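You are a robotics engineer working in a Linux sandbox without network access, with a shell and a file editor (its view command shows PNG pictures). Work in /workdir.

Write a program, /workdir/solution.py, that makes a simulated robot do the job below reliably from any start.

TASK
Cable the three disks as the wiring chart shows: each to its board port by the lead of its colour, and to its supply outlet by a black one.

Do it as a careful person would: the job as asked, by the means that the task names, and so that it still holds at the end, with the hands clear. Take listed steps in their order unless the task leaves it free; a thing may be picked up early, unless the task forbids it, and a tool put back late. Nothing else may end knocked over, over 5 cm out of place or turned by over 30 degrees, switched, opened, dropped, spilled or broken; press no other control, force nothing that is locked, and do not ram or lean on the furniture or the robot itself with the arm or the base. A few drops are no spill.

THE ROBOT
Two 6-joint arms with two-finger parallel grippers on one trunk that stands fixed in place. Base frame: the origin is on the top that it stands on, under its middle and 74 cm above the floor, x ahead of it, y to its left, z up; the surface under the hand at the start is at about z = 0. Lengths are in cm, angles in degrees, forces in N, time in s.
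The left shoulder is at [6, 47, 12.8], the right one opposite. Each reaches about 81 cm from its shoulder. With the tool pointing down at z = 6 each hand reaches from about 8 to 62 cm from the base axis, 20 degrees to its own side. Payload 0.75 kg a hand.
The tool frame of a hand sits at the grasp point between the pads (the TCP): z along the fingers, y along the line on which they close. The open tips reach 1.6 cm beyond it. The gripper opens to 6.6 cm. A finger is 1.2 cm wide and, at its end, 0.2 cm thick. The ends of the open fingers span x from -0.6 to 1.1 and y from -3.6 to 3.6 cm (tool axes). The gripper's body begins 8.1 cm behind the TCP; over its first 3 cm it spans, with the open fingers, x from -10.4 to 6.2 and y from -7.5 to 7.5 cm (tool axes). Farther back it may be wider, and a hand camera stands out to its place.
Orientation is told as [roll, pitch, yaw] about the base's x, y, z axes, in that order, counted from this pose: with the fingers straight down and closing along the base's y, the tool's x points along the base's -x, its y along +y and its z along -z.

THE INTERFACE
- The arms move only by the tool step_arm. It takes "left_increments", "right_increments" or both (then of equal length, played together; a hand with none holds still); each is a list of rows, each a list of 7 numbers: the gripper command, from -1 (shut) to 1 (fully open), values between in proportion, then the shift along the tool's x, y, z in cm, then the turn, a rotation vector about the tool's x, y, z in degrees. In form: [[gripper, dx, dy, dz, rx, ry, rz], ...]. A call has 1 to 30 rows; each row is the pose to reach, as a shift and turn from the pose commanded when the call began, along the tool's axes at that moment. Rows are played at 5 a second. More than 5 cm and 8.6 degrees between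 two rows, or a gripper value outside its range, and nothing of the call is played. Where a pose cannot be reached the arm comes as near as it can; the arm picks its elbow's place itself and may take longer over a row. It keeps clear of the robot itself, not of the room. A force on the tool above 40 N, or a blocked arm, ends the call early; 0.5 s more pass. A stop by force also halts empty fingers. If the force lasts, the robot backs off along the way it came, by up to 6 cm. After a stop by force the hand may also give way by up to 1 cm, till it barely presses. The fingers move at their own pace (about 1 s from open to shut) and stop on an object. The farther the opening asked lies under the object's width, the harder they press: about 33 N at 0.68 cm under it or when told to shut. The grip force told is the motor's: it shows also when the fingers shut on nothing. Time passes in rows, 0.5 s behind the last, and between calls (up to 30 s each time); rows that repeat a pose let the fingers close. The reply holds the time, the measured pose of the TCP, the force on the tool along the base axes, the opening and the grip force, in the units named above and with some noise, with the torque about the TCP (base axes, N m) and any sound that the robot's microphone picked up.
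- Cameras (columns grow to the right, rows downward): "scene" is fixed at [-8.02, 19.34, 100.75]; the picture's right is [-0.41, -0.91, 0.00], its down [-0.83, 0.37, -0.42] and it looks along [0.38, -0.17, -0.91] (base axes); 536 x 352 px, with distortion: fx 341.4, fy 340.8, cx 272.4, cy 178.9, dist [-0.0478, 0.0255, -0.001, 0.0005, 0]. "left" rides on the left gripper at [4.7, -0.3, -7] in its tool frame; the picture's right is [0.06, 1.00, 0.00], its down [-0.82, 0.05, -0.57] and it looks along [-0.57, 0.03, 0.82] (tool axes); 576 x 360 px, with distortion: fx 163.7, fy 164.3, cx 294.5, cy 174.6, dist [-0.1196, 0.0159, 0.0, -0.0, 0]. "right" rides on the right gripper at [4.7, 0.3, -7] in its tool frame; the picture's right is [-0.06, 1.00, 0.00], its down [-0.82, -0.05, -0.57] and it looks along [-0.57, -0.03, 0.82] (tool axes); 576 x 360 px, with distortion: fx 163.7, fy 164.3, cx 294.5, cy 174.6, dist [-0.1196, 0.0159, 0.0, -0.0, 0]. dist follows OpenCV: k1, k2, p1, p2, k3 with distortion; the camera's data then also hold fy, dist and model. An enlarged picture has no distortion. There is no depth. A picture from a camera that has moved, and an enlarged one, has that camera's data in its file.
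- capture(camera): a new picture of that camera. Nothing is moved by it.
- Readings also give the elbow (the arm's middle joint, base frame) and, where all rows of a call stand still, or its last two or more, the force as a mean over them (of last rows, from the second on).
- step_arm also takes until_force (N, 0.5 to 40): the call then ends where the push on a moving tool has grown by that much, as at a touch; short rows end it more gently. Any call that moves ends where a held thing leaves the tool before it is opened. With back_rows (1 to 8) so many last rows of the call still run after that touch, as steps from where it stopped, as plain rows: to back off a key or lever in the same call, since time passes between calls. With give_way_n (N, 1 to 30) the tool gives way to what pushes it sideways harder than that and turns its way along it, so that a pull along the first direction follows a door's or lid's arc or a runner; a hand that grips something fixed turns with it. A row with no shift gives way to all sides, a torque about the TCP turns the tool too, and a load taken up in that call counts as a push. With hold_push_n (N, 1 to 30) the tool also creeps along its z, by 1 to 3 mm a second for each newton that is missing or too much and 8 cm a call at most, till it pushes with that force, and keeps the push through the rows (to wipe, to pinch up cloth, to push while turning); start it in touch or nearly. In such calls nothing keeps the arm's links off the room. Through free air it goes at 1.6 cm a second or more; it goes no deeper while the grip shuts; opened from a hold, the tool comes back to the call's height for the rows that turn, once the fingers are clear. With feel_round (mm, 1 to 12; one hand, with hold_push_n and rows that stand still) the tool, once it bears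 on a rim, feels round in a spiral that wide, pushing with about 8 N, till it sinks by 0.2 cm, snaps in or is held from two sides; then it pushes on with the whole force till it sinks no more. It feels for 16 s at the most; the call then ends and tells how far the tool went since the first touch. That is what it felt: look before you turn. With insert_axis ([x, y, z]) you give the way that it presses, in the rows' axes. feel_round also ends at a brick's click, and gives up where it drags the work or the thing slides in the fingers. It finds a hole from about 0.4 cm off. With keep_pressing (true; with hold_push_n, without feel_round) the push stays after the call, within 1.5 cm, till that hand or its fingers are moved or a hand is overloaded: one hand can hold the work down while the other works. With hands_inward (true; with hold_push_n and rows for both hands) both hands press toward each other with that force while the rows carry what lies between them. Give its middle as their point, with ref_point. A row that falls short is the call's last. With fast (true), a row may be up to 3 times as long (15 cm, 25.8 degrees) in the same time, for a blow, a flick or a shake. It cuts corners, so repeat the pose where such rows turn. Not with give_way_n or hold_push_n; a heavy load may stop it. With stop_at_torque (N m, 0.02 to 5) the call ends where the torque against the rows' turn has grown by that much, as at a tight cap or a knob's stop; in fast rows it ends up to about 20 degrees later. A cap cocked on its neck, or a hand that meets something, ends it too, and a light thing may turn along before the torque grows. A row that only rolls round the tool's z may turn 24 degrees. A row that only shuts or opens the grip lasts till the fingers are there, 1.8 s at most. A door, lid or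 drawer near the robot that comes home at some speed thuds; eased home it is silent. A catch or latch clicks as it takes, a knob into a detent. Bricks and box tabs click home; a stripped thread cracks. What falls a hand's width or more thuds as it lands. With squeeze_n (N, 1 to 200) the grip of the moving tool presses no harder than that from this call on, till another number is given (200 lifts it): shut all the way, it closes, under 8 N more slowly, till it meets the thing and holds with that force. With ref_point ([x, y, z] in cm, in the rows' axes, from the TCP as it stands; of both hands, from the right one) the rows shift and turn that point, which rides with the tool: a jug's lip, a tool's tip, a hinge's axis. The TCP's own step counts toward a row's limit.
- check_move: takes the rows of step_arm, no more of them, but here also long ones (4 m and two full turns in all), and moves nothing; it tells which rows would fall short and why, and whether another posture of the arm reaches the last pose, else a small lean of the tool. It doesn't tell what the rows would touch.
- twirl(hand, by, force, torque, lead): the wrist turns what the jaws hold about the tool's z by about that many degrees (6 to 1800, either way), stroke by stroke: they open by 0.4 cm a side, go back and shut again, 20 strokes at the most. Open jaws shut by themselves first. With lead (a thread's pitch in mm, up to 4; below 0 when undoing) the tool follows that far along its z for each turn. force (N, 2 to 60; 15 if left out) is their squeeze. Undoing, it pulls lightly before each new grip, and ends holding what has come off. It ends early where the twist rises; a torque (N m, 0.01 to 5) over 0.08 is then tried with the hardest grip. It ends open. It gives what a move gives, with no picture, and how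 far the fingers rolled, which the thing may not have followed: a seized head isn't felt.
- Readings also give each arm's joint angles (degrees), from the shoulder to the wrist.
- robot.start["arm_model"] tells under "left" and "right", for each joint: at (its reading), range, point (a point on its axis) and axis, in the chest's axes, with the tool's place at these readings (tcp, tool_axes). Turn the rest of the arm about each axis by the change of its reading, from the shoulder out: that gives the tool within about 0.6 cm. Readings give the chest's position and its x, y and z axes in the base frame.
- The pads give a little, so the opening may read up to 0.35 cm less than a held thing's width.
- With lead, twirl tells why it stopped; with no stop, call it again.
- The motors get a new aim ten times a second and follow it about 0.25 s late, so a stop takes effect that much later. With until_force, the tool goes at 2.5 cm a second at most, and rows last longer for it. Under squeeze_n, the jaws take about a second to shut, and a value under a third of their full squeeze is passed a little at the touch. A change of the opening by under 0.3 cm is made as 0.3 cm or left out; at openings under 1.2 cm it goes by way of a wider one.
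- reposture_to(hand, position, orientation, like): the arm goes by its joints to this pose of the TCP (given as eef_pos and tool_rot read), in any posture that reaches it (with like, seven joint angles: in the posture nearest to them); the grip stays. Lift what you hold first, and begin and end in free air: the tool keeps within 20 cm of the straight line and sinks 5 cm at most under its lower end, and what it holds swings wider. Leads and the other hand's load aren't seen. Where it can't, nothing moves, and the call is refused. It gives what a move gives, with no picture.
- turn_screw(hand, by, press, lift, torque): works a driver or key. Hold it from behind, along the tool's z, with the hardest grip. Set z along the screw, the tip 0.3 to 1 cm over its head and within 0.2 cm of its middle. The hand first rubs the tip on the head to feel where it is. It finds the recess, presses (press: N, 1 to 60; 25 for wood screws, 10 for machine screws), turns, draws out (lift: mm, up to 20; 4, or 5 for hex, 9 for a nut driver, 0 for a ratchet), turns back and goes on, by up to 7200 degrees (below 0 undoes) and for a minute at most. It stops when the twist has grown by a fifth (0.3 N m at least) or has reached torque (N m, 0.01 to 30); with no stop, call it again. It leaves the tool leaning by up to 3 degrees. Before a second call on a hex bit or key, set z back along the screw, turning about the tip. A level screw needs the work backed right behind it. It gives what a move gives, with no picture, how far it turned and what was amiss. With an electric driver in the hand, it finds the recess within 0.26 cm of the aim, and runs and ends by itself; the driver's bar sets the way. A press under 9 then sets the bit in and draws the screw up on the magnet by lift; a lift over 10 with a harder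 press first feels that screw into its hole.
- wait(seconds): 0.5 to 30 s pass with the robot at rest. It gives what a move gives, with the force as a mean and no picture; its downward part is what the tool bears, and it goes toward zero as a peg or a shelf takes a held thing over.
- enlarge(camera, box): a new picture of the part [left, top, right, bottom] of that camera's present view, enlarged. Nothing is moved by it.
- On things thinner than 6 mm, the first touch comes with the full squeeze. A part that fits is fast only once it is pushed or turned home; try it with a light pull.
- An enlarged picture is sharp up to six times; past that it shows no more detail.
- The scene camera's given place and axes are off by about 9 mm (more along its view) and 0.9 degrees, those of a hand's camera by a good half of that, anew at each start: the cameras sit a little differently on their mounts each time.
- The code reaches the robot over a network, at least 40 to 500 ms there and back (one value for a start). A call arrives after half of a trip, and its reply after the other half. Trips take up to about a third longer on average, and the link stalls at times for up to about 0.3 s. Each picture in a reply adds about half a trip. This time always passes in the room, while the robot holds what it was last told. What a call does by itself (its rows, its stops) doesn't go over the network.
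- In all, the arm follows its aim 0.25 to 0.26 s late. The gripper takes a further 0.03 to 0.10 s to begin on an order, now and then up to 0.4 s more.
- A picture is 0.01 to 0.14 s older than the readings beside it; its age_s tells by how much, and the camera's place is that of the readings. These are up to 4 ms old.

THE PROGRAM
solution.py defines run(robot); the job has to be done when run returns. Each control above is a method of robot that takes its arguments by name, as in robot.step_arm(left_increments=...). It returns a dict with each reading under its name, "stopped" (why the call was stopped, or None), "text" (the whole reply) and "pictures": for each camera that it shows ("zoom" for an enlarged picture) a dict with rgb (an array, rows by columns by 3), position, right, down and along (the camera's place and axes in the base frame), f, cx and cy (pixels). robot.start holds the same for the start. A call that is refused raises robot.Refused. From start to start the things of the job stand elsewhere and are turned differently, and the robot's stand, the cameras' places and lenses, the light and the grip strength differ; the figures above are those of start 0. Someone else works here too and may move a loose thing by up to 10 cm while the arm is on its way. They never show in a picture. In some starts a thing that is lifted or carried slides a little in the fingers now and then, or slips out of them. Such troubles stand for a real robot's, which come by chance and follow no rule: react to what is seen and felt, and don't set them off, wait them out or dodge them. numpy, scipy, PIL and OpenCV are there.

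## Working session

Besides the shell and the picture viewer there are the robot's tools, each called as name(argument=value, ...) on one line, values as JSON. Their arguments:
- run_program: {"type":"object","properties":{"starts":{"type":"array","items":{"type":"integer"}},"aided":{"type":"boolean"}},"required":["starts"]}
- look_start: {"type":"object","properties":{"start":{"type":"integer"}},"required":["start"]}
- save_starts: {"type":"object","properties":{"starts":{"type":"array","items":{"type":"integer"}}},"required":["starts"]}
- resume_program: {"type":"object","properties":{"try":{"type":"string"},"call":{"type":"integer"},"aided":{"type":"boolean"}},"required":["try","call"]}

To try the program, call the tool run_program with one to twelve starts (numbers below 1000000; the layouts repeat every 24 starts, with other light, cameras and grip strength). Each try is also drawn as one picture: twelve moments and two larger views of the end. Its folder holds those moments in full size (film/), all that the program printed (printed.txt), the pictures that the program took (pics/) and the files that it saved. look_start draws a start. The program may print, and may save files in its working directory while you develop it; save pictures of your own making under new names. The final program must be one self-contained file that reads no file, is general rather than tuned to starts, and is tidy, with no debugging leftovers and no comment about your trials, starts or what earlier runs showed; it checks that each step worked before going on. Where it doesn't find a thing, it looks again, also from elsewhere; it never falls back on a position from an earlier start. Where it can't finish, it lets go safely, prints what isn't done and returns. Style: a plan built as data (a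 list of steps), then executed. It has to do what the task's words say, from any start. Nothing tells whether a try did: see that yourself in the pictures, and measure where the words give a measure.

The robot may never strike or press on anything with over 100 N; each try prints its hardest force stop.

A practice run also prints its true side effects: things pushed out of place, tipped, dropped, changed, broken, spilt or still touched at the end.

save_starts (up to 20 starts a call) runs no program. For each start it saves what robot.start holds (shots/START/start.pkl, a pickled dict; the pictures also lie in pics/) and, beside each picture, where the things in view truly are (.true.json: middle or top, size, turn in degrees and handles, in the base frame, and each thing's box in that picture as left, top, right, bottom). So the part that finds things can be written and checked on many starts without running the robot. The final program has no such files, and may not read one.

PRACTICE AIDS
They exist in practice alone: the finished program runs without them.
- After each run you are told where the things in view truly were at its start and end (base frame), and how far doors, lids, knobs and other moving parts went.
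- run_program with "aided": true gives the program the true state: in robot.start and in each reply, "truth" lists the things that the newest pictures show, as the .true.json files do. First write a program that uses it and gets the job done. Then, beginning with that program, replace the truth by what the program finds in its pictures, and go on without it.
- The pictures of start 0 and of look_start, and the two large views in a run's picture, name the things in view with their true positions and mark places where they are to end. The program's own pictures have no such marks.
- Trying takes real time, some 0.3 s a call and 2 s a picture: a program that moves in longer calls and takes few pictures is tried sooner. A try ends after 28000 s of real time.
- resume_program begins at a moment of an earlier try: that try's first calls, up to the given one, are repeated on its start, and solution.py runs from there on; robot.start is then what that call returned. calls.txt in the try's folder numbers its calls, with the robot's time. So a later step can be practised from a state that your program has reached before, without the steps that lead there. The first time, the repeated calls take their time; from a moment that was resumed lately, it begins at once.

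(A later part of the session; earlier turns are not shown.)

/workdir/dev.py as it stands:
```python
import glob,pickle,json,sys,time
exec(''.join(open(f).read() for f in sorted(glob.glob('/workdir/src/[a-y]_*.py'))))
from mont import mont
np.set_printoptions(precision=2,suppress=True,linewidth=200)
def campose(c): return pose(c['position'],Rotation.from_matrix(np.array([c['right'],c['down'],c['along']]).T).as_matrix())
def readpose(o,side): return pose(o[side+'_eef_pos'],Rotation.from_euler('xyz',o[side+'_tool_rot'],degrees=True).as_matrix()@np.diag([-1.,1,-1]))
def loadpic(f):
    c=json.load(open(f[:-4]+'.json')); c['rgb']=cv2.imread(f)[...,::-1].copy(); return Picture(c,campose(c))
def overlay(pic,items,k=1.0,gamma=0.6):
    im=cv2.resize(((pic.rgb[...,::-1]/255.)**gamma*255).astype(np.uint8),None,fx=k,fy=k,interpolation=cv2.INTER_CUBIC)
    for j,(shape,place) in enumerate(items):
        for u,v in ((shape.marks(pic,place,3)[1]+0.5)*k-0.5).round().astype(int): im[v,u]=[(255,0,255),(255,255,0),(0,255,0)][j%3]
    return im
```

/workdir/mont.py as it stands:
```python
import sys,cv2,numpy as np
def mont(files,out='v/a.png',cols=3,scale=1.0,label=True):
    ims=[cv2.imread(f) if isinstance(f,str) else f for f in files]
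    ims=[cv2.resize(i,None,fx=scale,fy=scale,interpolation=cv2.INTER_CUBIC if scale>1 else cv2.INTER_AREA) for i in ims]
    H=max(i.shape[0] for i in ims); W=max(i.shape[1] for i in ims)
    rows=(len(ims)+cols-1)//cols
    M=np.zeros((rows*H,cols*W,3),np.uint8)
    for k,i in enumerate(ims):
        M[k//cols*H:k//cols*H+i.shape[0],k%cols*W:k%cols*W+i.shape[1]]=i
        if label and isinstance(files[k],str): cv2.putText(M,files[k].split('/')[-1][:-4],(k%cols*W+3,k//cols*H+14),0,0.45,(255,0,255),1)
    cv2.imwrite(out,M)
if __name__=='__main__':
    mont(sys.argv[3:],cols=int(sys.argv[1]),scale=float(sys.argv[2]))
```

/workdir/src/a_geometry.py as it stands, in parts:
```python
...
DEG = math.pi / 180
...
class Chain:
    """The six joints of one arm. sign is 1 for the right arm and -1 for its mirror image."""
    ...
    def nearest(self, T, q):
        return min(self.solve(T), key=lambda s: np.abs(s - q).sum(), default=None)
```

run_program(starts=[3], aided=true)

```text
start 3: the program crashed; ended at 56 s after 44 calls; force stops 0; side effects: none; picture: runs/013_start3/film.png
truly, at the start (base frame, cm): red data lead middle [17.9, 26.1, 0.2]; red data plug middle [17.3, 16.6, 0.4], turned 101.0 degrees; red data plug middle [22.0, 17.5, 0.4], turned 101.0 degrees; black power lead middle [17.2, -26.4, 0.3]; black power plug middle [12.6, -18.0, 0.4], turned -76.0 degrees; black power plug middle [17.3, -16.9, 0.6], turned -76.0 degrees; yellow data lead middle [35.6, 22.7, 0.2]; yellow data plug middle [32.1, 14.1, 0.4], turned 84.0 degrees; yellow data plug middle [36.8, 13.1, 0.4], turned 75.0 degrees; black power lead middle [33.0, -37.0, 0.3]; black power plug middle [31.2, -27.6, 0.4], turned -94.0 degrees; black power plug middle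 [36.0, -27.9, 0.6], turned -94.0 degrees; blue data lead middle [40.9, 27.7, 0.2]; blue data plug middle [38.6, 18.4, 0.4], turned 91.0 degrees; blue data plug middle [43.4, 18.5, 0.4], turned 91.0 degrees; black power lead middle [44.2, -42.3, 0.3]
truly, at the end (base frame, cm): red data lead middle [17.9, 26.1, 0.2]; red data plug middle [17.3, 16.6, 0.4], turned 101.0 degrees; red data plug middle [22.0, 17.5, 0.4], turned 101.0 degrees; black power lead middle [17.2, -26.4, 0.3]; black power plug middle [12.6, -18.0, 0.4], turned -76.0 degrees; black power plug middle [17.3, -16.9, 0.6], turned -76.0 degrees; yellow data lead middle [35.6, 22.7, 0.2]; yellow data plug middle [32.1, 14.1, 0.4], turned 84.0 degrees; yellow data plug middle [36.8, 13.1, 0.4], turned 75.0 degrees; black power lead middle [33.0, -37.0, 0.3]; black power plug middle [31.2, -27.6, 0.4], turned -94.0 degrees; black power plug middle [36.0, -27.9, 0.6], turned -94.0 degrees; blue data lead middle [40.9, 27.7, 0.2]; blue data plug middle [38.6, 18.4, 0.4], turned 91.0 degrees; blue data plug middle [43.4, 18.5, 0.4], turned 91.0 degrees; black power lead middle [44.2, -42.3, 0.3]
t: 1.3
left_eef_pos: [30.19, 17.6, 25.79]
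left_tool_rot: [1.4, 1.3, 0.0]
left_contact_force: [8.7, -11.4, 6.8]
left_torque: [0.29, 0.12, 0.06]
left_gripper_width: 6.59
left_grasp_force: 0.0
left_joint angles: [50.5, 5.8, 0.0, 77.1, 0.1, 99.0, 50.5]
left_elbow: [11.69, 40.11, 41.99]
right_eef_pos: [3
Traceback (most recent call last):
  File "solution.py", line 175, in run
    play([q+a*DEG*np.array([1,1.2,1,1,1,1]) for a in (1.6,1.6,-1.4,-1.4,1.2,1.2,-1.0,-1.0,.9,.9,-.8,-.8,.7,.7,-.6,-.6,.5,.5,-.4,-.4,.3,-.3,0,0)],'dither')
    ~~~~^^^^^^^^^^^^^^^^^^^^^^^^^^^^^^^^^^^^^^^^^^^^^^^^^^^^^^^^^^^^^^^^^^^^^^^^^^^^^^^^^^^^^^^^^^^^^^^^^^^^^^^^^^^^^^^^^^^^^^^^^^^^^^^^^^^^^^^^^^^^^^^^^^
  File "solution.py", line 166, in play
    o=robot.step_arm(left_increments=rows); st['aim']=Ts[-1]
Refused: row 3 steps farther than a row can; nothing moved
```

```bash
cd /workdir; D=$(ls -d runs/*/ | tail -1); python3 - $D <<'EOF'
from dev import *
log=pickle.load(open(sys.argv[1]+'fr.pkl','rb')); ch=Chain([6,47,12.8],-1); q0=None
E=[]
for i,(tag,q,o) in enumerate(log):
    m=ch.nearest(readpose(o,'left'),q); j=np.array(o['left_joint angles'])[[0,1,3,4,5,6]]; E.append(m/DEG-j)
    if tag=='go': q0=q; print('q',q/DEG)
    if i<50 and (tag!='ramp' or i<22 or i%3==0) or i>=50 and (tag!='ramp' or i%5==0): print(tag,((q-q0)/DEG)[0].round(2),'meas',(m-q0)/DEG,'lag',(q-m)/DEG,o['left_contact_force'])
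print(np.mean(E,0),np.std(E,0))
EOF
```

```text
Traceback (most recent call last):
  File "<stdin>", line 2, in <module>
FileNotFoundError: [Errno 2] No such file or directory: 'runs/013_start3/fr.pkl'
```

```bash
cd /workdir; sed -i 's/np.array(\[1,1.2,1,1,1,1\])/np.array([0.6,1,0.6,0.5,0.4,0.5])/; s/(1.6,1.6,-1.4,-1.4,/(1.4,1.4,-1.3,-1.3,/' x1.py; cat src/a_geometry.py x1.py > solution.py
```

```text
(no output)
```

run_program(starts=[3], aided=true)

```text
start 3: the program ran to its end; ended at 195 s after 103 calls; force stops 0; side effects: none; picture: runs/014_start3/film.png
truly, at the start (base frame, cm): red data lead middle [17.9, 26.1, 0.2]; red data plug middle [17.3, 16.6, 0.4], turned 101.0 degrees; red data plug middle [22.0, 17.5, 0.4], turned 101.0 degrees; black power lead middle [17.2, -26.4, 0.3]; black power plug middle [12.6, -18.0, 0.4], turned -76.0 degrees; black power plug middle [17.3, -16.9, 0.6], turned -76.0 degrees; yellow data lead middle [35.6, 22.7, 0.2]; yellow data plug middle [32.1, 14.1, 0.4], turned 84.0 degrees; yellow data plug middle [36.8, 13.1, 0.4], turned 75.0 degrees; black power lead middle [33.0, -37.0, 0.3]; black power plug middle [31.2, -27.6, 0.4], turned -94.0 degrees; black power plug middle [36.0, -27.9, 0.6], turned -94.0 degrees; blue data lead middle [40.9, 27.7, 0.2]; blue data plug middle [38.6, 18.4, 0.4], turned 91.0 degrees; blue data plug middle [43.4, 18.5, 0.4], turned 91.0 degrees; black power lead middle [44.2, -42.3, 0.3]
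truly, at the end (base frame, cm): red data lead middle [17.9, 26.1, 0.2]; red data plug middle [17.3, 16.6, 0.4], turned 101.0 degrees; red data plug middle [22.0, 17.5, 0.4], turned 101.0 degrees; black power lead middle [17.2, -26.4, 0.3]; black power plug middle [12.6, -18.0, 0.4], turned -76.0 degrees; black power plug middle [17.3, -16.9, 0.6], turned -76.0 degrees; yellow data lead middle [35.6, 22.7, 0.2]; yellow data plug middle [32.1, 14.1, 0.4], turned 84.0 degrees; yellow data plug middle [36.8, 13.1, 0.4], turned 75.0 degrees; black power lead middle [33.0, -37.0, 0.3]; black power plug middle [31.2, -27.6, 0.4], turned -94.0 degrees; black power plug middle [36.0, -27.9, 0.6], turned -94.0 degrees; blue data lead middle [40.9, 27.7, 0.2]; blue data plug middle [38.6, 18.4, 0.4], turned 91.0 degrees; blue data plug middle [43.4, 18.5, 0.4], turned 91.0 degrees; black power lead middle [44.2, -42.3, 0.3]
t: 1.3
left_eef_pos: [30.21, 17.6, 25.77]
left_tool_rot: [1.5, 1.3, 0.0]
left_contact_force: [8.7, -11.4, 6.8]
left_torque: [0.29, 0.11, 0.06]
left_gripper_width: 6.59
left_grasp_force: 0.0
left_joint angles: [50.5, 5.9, 0.0, 77.0, 0.1, 99.1, 50.5]
left_elbow: [11.69, 40.11, 41.99]
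right_eef_pos: [3
```

```bash
cd /workdir; D=$(ls -d runs/*/ | tail -1); python3 - $D <<'EOF'
from dev import *
log=pickle.load(open(sys.argv[1]+'fr.pkl','rb')); ch=Chain([6,47,12.8],-1); q0=None
E=[]
for i,(tag,q,o) in enumerate(log):
    m=ch.nearest(readpose(o,'left'),q); j=np.array(o['left_joint angles'])[[0,1,3,4,5,6]]; E.append(m/DEG-j)
    if tag=='go': q0=q; print('q',q/DEG)
    if i<50 and (tag!='ramp' or i<22 or i%3==0) or i>=50 and (tag=='dither' or i%5==0): print(tag,((q-q0)/DEG)[0].round(2),'meas',(m-q0)/DEG,'lag',(q-m)/DEG)
print(np.mean(E,0),np.std(E,0))
EOF
```

```text
q [ 74.24  18.63  82.77 -49.27  70.72  88.11]
go 0.0 meas [-0.36  0.24  0.02  0.57  0.1  -0.31] lag [ 0.36 -0.24 -0.02 -0.57 -0.1   0.31]
ramp 0.25 meas [-0.02  0.4   0.39  0.42 -0.09  0.07] lag [ 0.27 -0.15 -0.14 -0.17  0.34  0.18]
ramp 0.5 meas [0.35 0.56 0.84 0.56 0.   0.43] lag [ 0.15 -0.06 -0.34 -0.06  0.5   0.07]
ramp 0.75 meas [0.66 0.86 1.09 0.63 0.34 1.07] lag [ 0.09 -0.11 -0.34  0.12  0.41 -0.32]
ramp 1.0 meas [0.95 1.24 1.13 0.92 0.74 1.04] lag [ 0.05 -0.24 -0.13  0.08  0.26 -0.04]
ramp 1.25 meas [1.16 1.35 1.55 1.2  0.96 1.18] lag [ 0.09 -0.1  -0.3   0.05  0.29  0.07]
ramp 1.5 meas [1.37 1.77 1.7  1.47 1.12 1.42] lag [ 0.13 -0.27 -0.2   0.03  0.38  0.08]
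ramp 1.75 meas [1.6  1.96 1.8  1.73 1.53 1.82] lag [ 0.15 -0.21 -0.05  0.02  0.22 -0.07]
ramp 2.0 meas [1.88 2.03 2.35 2.   1.52 2.05] lag [ 0.12 -0.03 -0.35  0.    0.48 -0.05]
ramp 2.25 meas [2.14 2.64 2.42 2.44 2.34 2.03] lag [ 0.11 -0.39 -0.17 -0.19 -0.09  0.22]
ramp 2.5 meas [2.38 2.61 2.71 2.52 2.38 2.5 ] lag [ 0.12 -0.11 -0.21 -0.02  0.12  0.  ]
ramp 2.25 meas [2.37 2.64 2.62 2.71 2.44 2.08] lag [-0.12 -0.39 -0.37 -0.46 -0.19  0.17]
ramp 2.0 meas [2.12 2.71 2.51 2.51 1.93 2.1 ] lag [-0.12 -0.71 -0.51 -0.51  0.07 -0.1 ]
ramp 1.75 meas [1.84 2.6  2.53 2.5  1.82 1.77] lag [-0.09 -0.85 -0.78 -0.75 -0.07 -0.02]
ramp 1.5 meas [1.6  2.65 2.25 2.   1.57 1.5 ] lag [-0.1  -1.15 -0.75 -0.5  -0.07  0.  ]
ramp 1.25 meas [1.39 2.66 1.94 1.62 1.67 1.16] lag [-0.14 -1.41 -0.69 -0.37 -0.42  0.09]
ramp 1.0 meas [0.96 2.7  1.62 1.69 0.88 0.85] lag [ 0.04 -1.7  -0.62 -0.69  0.12  0.15]
ramp 0.75 meas [0.81 2.7  1.18 1.39 0.89 0.71] lag [-0.06 -1.95 -0.43 -0.64 -0.14  0.04]
ramp 0.5 meas [0.58 2.66 1.06 0.9  0.42 0.63] lag [-0.08 -2.16 -0.56 -0.4   0.08 -0.13]
ramp 0.25 meas [0.57 2.69 0.94 0.59 0.55 0.48] lag [-0.32 -2.44 -0.69 -0.34 -0.3  -0.23]
ramp 0.0 meas [0.29 2.33 0.62 0.26 0.03 0.08] lag [-0.29 -2.33 -0.62 -0.26 -0.03 -0.08]
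ramp -0.25 meas [-0.05  2.22  0.3   0.06  0.1  -0.23] lag [-0.2  -2.47 -0.55 -0.31 -0.35 -0.02]
ramp -1.0 meas [-0.89  1.15 -0.2  -0.57 -0.98 -0.78] lag [-0.11 -2.15 -0.8  -0.43 -0.02 -0.22]
ramp -1.75 meas [-1.74  0.52 -1.43 -1.   -1.55 -2.06] lag [-0.01 -2.27 -0.32 -0.75 -0.2   0.31]
ramp -2.5 meas [-2.3  -0.12 -2.13 -1.99 -2.12 -2.54] lag [-0.2  -2.38 -0.37 -0.51 -0.38  0.04]
ramp -1.75 meas [-2.03 -0.13 -1.96 -1.41 -2.1  -2.38] lag [ 0.28 -1.62  0.21 -0.34  0.35  0.63]
ramp -1.0 meas [-1.12 -0.13 -0.93 -0.98 -1.31 -0.92] lag [ 0.12 -0.87 -0.07 -0.02  0.31 -0.08]
ramp -0.25 meas [-0.49  0.19 -0.42 -0.02 -0.24 -0.42] lag [ 0.24 -0.44  0.17 -0.23 -0.01  0.17]
dither 0.08 meas [ 0.14  1.19  0.83  0.38 -0.52  0.17] lag [-0.07 -1.27 -0.44 -0.32  0.19  0.04]
dither 0.78 meas [ 0.75  1.53 -0.04 -0.33 -0.32 -0.13] lag [ 0.04 -0.96 -0.38 -0.43 -0.06  0.16]
dither -1.4 meas [-1.36  1.57 -0.34 -0.23 -0.43  0.11] lag [-0.03 -1.7  -0.4  -0.21  0.1  -0.3 ]
dither 0.25 meas [ 0.24  2.18  0.17  1.12 -0.33 -0.09] lag [ 0.01 -1.55 -0.24 -0.3  -0.07  0.3 ]
dither 0.54 meas [ 0.47  1.16 -0.04 -0.1  -0.38 -0.13] lag [ 0.07 -1.11 -0.4  -0.45  0.11  0.26]
dither -0.61 meas [-0.78  1.25  0.18  0.65  0.07  0.13] lag [ 0.17 -1.38 -0.28 -0.33  0.06  0.08]
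wait -0.61 meas [-0.78  1.25  0.18  0.65  0.07  0.13] lag [ 0.17 -1.38 -0.28 -0.33  0.06  0.08]
wait -0.61 meas [-0.78  1.25  0.18  0.65  0.07  0.13] lag [ 0.17 -1.38 -0.28 -0.33  0.06  0.08]
wait -0.61 meas [-0.78  1.25  0.18  0.65  0.07  0.13] lag [ 0.17 -1.38 -0.28 -0.33  0.06  0.08]
q [ 69.93 -12.95 126.54 -53.8   59.91  95.77]
go 0.0 meas [ 0.18  1.41 -0.16  0.71  0.42 -0.46] lag [-0.18 -1.41  0.16 -0.71 -0.42  0.46]
ramp 1.25 meas [1.06 1.37 1.36 1.39 0.88 0.93] lag [ 0.19 -0.12 -0.11 -0.14  0.37  0.32]
ramp 2.5 meas [2.38 2.39 2.63 2.35 2.21 2.39] lag [ 0.12  0.11 -0.13  0.15  0.29  0.11]
ramp 1.25 meas [1.36 2.44 1.91 1.87 1.52 0.9 ] lag [-0.11 -1.19 -0.66 -0.62 -0.27  0.35]
ramp 0.0 meas [0.56 1.52 0.58 0.4  0.68 0.27] lag [-0.56 -1.52 -0.58 -0.4  -0.68 -0.27]
ramp -1.25 meas [-0.9   0.09 -0.69 -0.63 -0.72 -1.29] lag [-0.35 -1.34 -0.56 -0.62 -0.53  0.04]
ramp -2.5 meas [-2.06 -1.17 -1.84 -1.97 -1.85 -2.36] lag [-0.44 -1.33 -0.66 -0.53 -0.65 -0.14]
ramp -1.25 meas [-1.27 -1.15 -1.1  -1.03 -1.42 -1.57] lag [ 0.02 -0.1  -0.15 -0.22  0.17  0.32]
ramp 0.0 meas [ 0.1  -0.15  0.08  0.05  0.02 -0.01] lag [-0.1   0.15 -0.08 -0.05 -0.02  0.01]
dither 0.08 meas [ 0.32  0.25  0.69  0.56 -0.02 -0.17] lag [-0.24 -0.33 -0.3  -0.5  -0.3   0.39]
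dither 0.78 meas [ 1.05  1.11 -0.06 -0.44 -0.12  0.05] lag [-0.27 -0.54 -0.36 -0.32 -0.25 -0.03]
dither -1.4 meas [-1.37  0.31 -0.43  0.04 -0.2  -0.62] lag [-0.02 -0.44 -0.32 -0.48 -0.13  0.43]
dither 0.25 meas [ 0.24  1.14  0.35  1.25 -0.32  0.14] lag [ 0.01 -0.51 -0.43 -0.43 -0.08  0.07]
dither 0.54 meas [ 0.7   0.49 -0.31 -0.17  0.07  0.01] lag [-0.15 -0.44 -0.14 -0.39 -0.35  0.12]
dither -0.61 meas [-0.58  0.4   0.45  0.63  0.15  0.22] lag [-0.02 -0.53 -0.54 -0.3  -0.02 -0.  ]
[ 0.04 -0.11  0.1  -0.04  0.04  0.09] [0.04 0.04 0.05 0.04 0.06 0.05]
```

```bash
cd /workdir && ls -la . src && cat src/a_geometry.py
```

```text
.:
total 428
drwxr-xr-x  8 agent agent   4096 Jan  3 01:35 .
drwxr-xr-x 22 root  root    4096 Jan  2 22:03 ..
-rw-r--r--  1 agent agent   2026 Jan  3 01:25 armfit.py
-rw-r--r--  1 agent agent   4865 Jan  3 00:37 ba0.py
-rw-r--r--  1 agent agent   1192 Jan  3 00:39 ba1.pkl
-rw-r--r--  1 agent agent   1305 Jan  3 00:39 ba1.py
-rw-r--r--  1 agent agent   2255 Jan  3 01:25 ba2.pkl
-rw-r--r--  1 agent agent   1319 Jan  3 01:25 ba2.py
-rw-r--r--  1 agent agent 326500 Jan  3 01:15 cal_all.pkl
-rw-r--r--  1 agent agent    943 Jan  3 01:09 dev.py
-rw-r--r--  1 agent agent   4288 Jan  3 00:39 geo.py
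-rw-r--r--  1 agent agent   6109 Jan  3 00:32 lib0.py
-rw-r--r--  1 agent agent    777 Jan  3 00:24 mont.py
drwxr-xr-x  2 agent agent   4096 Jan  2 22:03 pics
drwxr-xr-x 15 agent agent   4096 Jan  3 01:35 runs
drwxr-xr-x 32 agent agent   4096 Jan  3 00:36 shots
-rw-r--r--  1 agent agent   5929 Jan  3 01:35 solution.py
drwxr-xr-x  2 agent agent   4096 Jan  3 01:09 src
drwxr-xr-x  3 agent agent   4096 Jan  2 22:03 start0
-rw-r--r--  1 agent agent    553 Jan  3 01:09 t1.py
-rw-r--r--  1 agent agent   1283 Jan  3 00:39 traym.py
drwxr-xr-x  2 agent agent   4096 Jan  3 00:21 v
-rw-r--r--  1 agent agent   1551 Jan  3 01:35 x1.py

src:
total 36
drwxr-xr-x 2 agent agent 4096 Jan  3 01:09 .
drwxr-xr-x 8 agent agent 4096 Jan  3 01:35 ..
-rw-r--r-- 1 agent agent 4378 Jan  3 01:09 a_geometry.py
-rw-r--r-- 1 agent agent 8846 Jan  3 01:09 b_picture.py
-rw-r--r-- 1 agent agent 4572 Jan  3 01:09 c_tray.py
"""Cable three disks to their board ports and supply outlets, as the wiring chart shows.

Lengths are in cm, angles in radians unless a name or a comment says otherwise.
Poses are 4 x 4 matrices.
"""
import itertools
import math

import cv2
import numpy as np
from scipy import ndimage
from scipy.optimize import least_squares
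from scipy.spatial.transform import Rotation

DEG = math.pi / 180
UP = np.array([0.0, 0.0, 1.0])


class Trouble(Exception):
    """A step did not work."""


# ---------------------------------------------------------------- geometry

def unit(v):
    v = np.asarray(v, float)
    return v / np.linalg.norm(v)


def pose(position=(0, 0, 0), rotation=None):
    T = np.eye(4)
    T[:3, 3] = position
    if rotation is not None:
        T[:3, :3] = rotation
    return T


def inverse(T):
    return pose(-T[:3, :3].T @ T[:3, 3], T[:3, :3].T)


def apply(T, points):
    return np.asarray(points, float) @ T[:3, :3].T + T[:3, 3]


def shifted(T, shift):
    return pose(T[:3, 3] + shift, T[:3, :3])


def rot_y(a):
    c, s = math.cos(a), math.sin(a)
    return np.array([[c, 0, s], [0, 1, 0], [-s, 0, c]])


def rot_z(a):
    c, s = math.cos(a), math.sin(a)
    return np.array([[c, -s, 0], [s, c, 0], [0, 0, 1]])


def rot(vector):
    return cv2.Rodrigues(np.asarray(vector, float))[0]


def rotvec(R):
    return Rotation.from_matrix(R).as_rotvec()


def axes(z, y):
    """The rotation with this z axis whose y axis is nearest to y."""
    z = unit(z)
    y = unit(np.asarray(y, float) - z * np.dot(y, z))
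    return np.column_stack([np.cross(y, z), y, z])


def heading(a):
    return np.array([math.cos(a), math.sin(a), 0.0])


def wrap(a, period=2 * math.pi):
    return (a + period / 2) % period - period / 2


def difference(A, B):
    """Shift and turn from A to B, along A's axes."""
    D = inverse(A) @ B
    return np.r_[D[:3, 3], rotvec(D[:3, :3])]


def motion(d):
    return pose(d[:3], rot(d[3:]))


def between(A, B, t):
    return A @ motion(difference(A, B) * t)


def gap(A, B):
    """Distance and angle between two poses."""
    d = difference(A, B)
    return np.linalg.norm(d[:3]), np.linalg.norm(d[3:])


# ---------------------------------------------------------------- kinematics

UPPER_ARM, FOREARM, HAND, CRANK = math.hypot(30, 6), 30.0, 20.0, math.atan2(6, 30)
JOINT_LOW = np.array([-175, -104, 2, -175, -105, -175]) * DEG
JOINT_HIGH = np.array([175, 70, 178, 175, 126, 175]) * DEG


class Chain:
    """The six joints of one arm. sign is 1 for the right arm and -1 for its mirror image."""

    def __init__(self, shoulder, sign):
        self.shoulder, self.sign = np.asarray(shoulder, float), sign

    def links(self, q):
        """Elbow, wrist, tool pose and the six joint axes."""
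        s = self.sign
        A = rot_z(s * q[0])
        elbow = self.shoulder + A @ rot_y(q[1] + CRANK)[:, 2] * UPPER_ARM
        B = A @ rot_y(q[1] + q[2])
        wrist = elbow + B[:, 2] * FOREARM
        C = B @ rot_z(s * q[3])
        R = C @ rot_y(q[4]) @ rot_z(s * q[5])
        turn = np.array([s * UP, A[:, 1], A[:, 1], s * B[:, 2], C[:, 1], s * R[:, 2]])
        return elbow, wrist, pose(wrist + R[:, 2] * HAND, R), turn

    def tool(self, q):
        return self.links(q)[2]

    def solve(self, T, margin=0.0):
        """All joint angles within range that give the tool this pose."""
        d = T[:3, 3] - T[:3, 2] * HAND - self.shoulder
        c = (d @ d - UPPER_ARM ** 2 - FOREARM ** 2) / (2 * UPPER_ARM * FOREARM)
        if abs(c) > 1:
            return []
        bend, swing = math.acos(c), math.atan2(d[1], d[0])
        lean = math.atan2(math.hypot(d[0], d[1]), d[2]) - math.atan2(
            FOREARM * math.sin(bend), UPPER_ARM + FOREARM * c)
        M = (rot_z(swing) @ rot_y(lean + bend)).T @ T[:3, :3]
        found = []
        for k in (1, -1):
            q = np.array([self.sign * swing, lean - CRANK, bend + CRANK,
                          self.sign * math.atan2(k * M[1, 2], k * M[0, 2]),
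                          k * math.acos(min(1.0, max(-1.0, M[2, 2]))),
                          self.sign * math.atan2(k * M[2, 1], -k * M[2, 0])])
            if (q >= JOINT_LOW + margin).all() and (q <= JOINT_HIGH - margin).all():
                found.append(q)
        return found

    def nearest(self, T, q):
        return min(self.solve(T), key=lambda s: np.abs(s - q).sum(), default=None)
```

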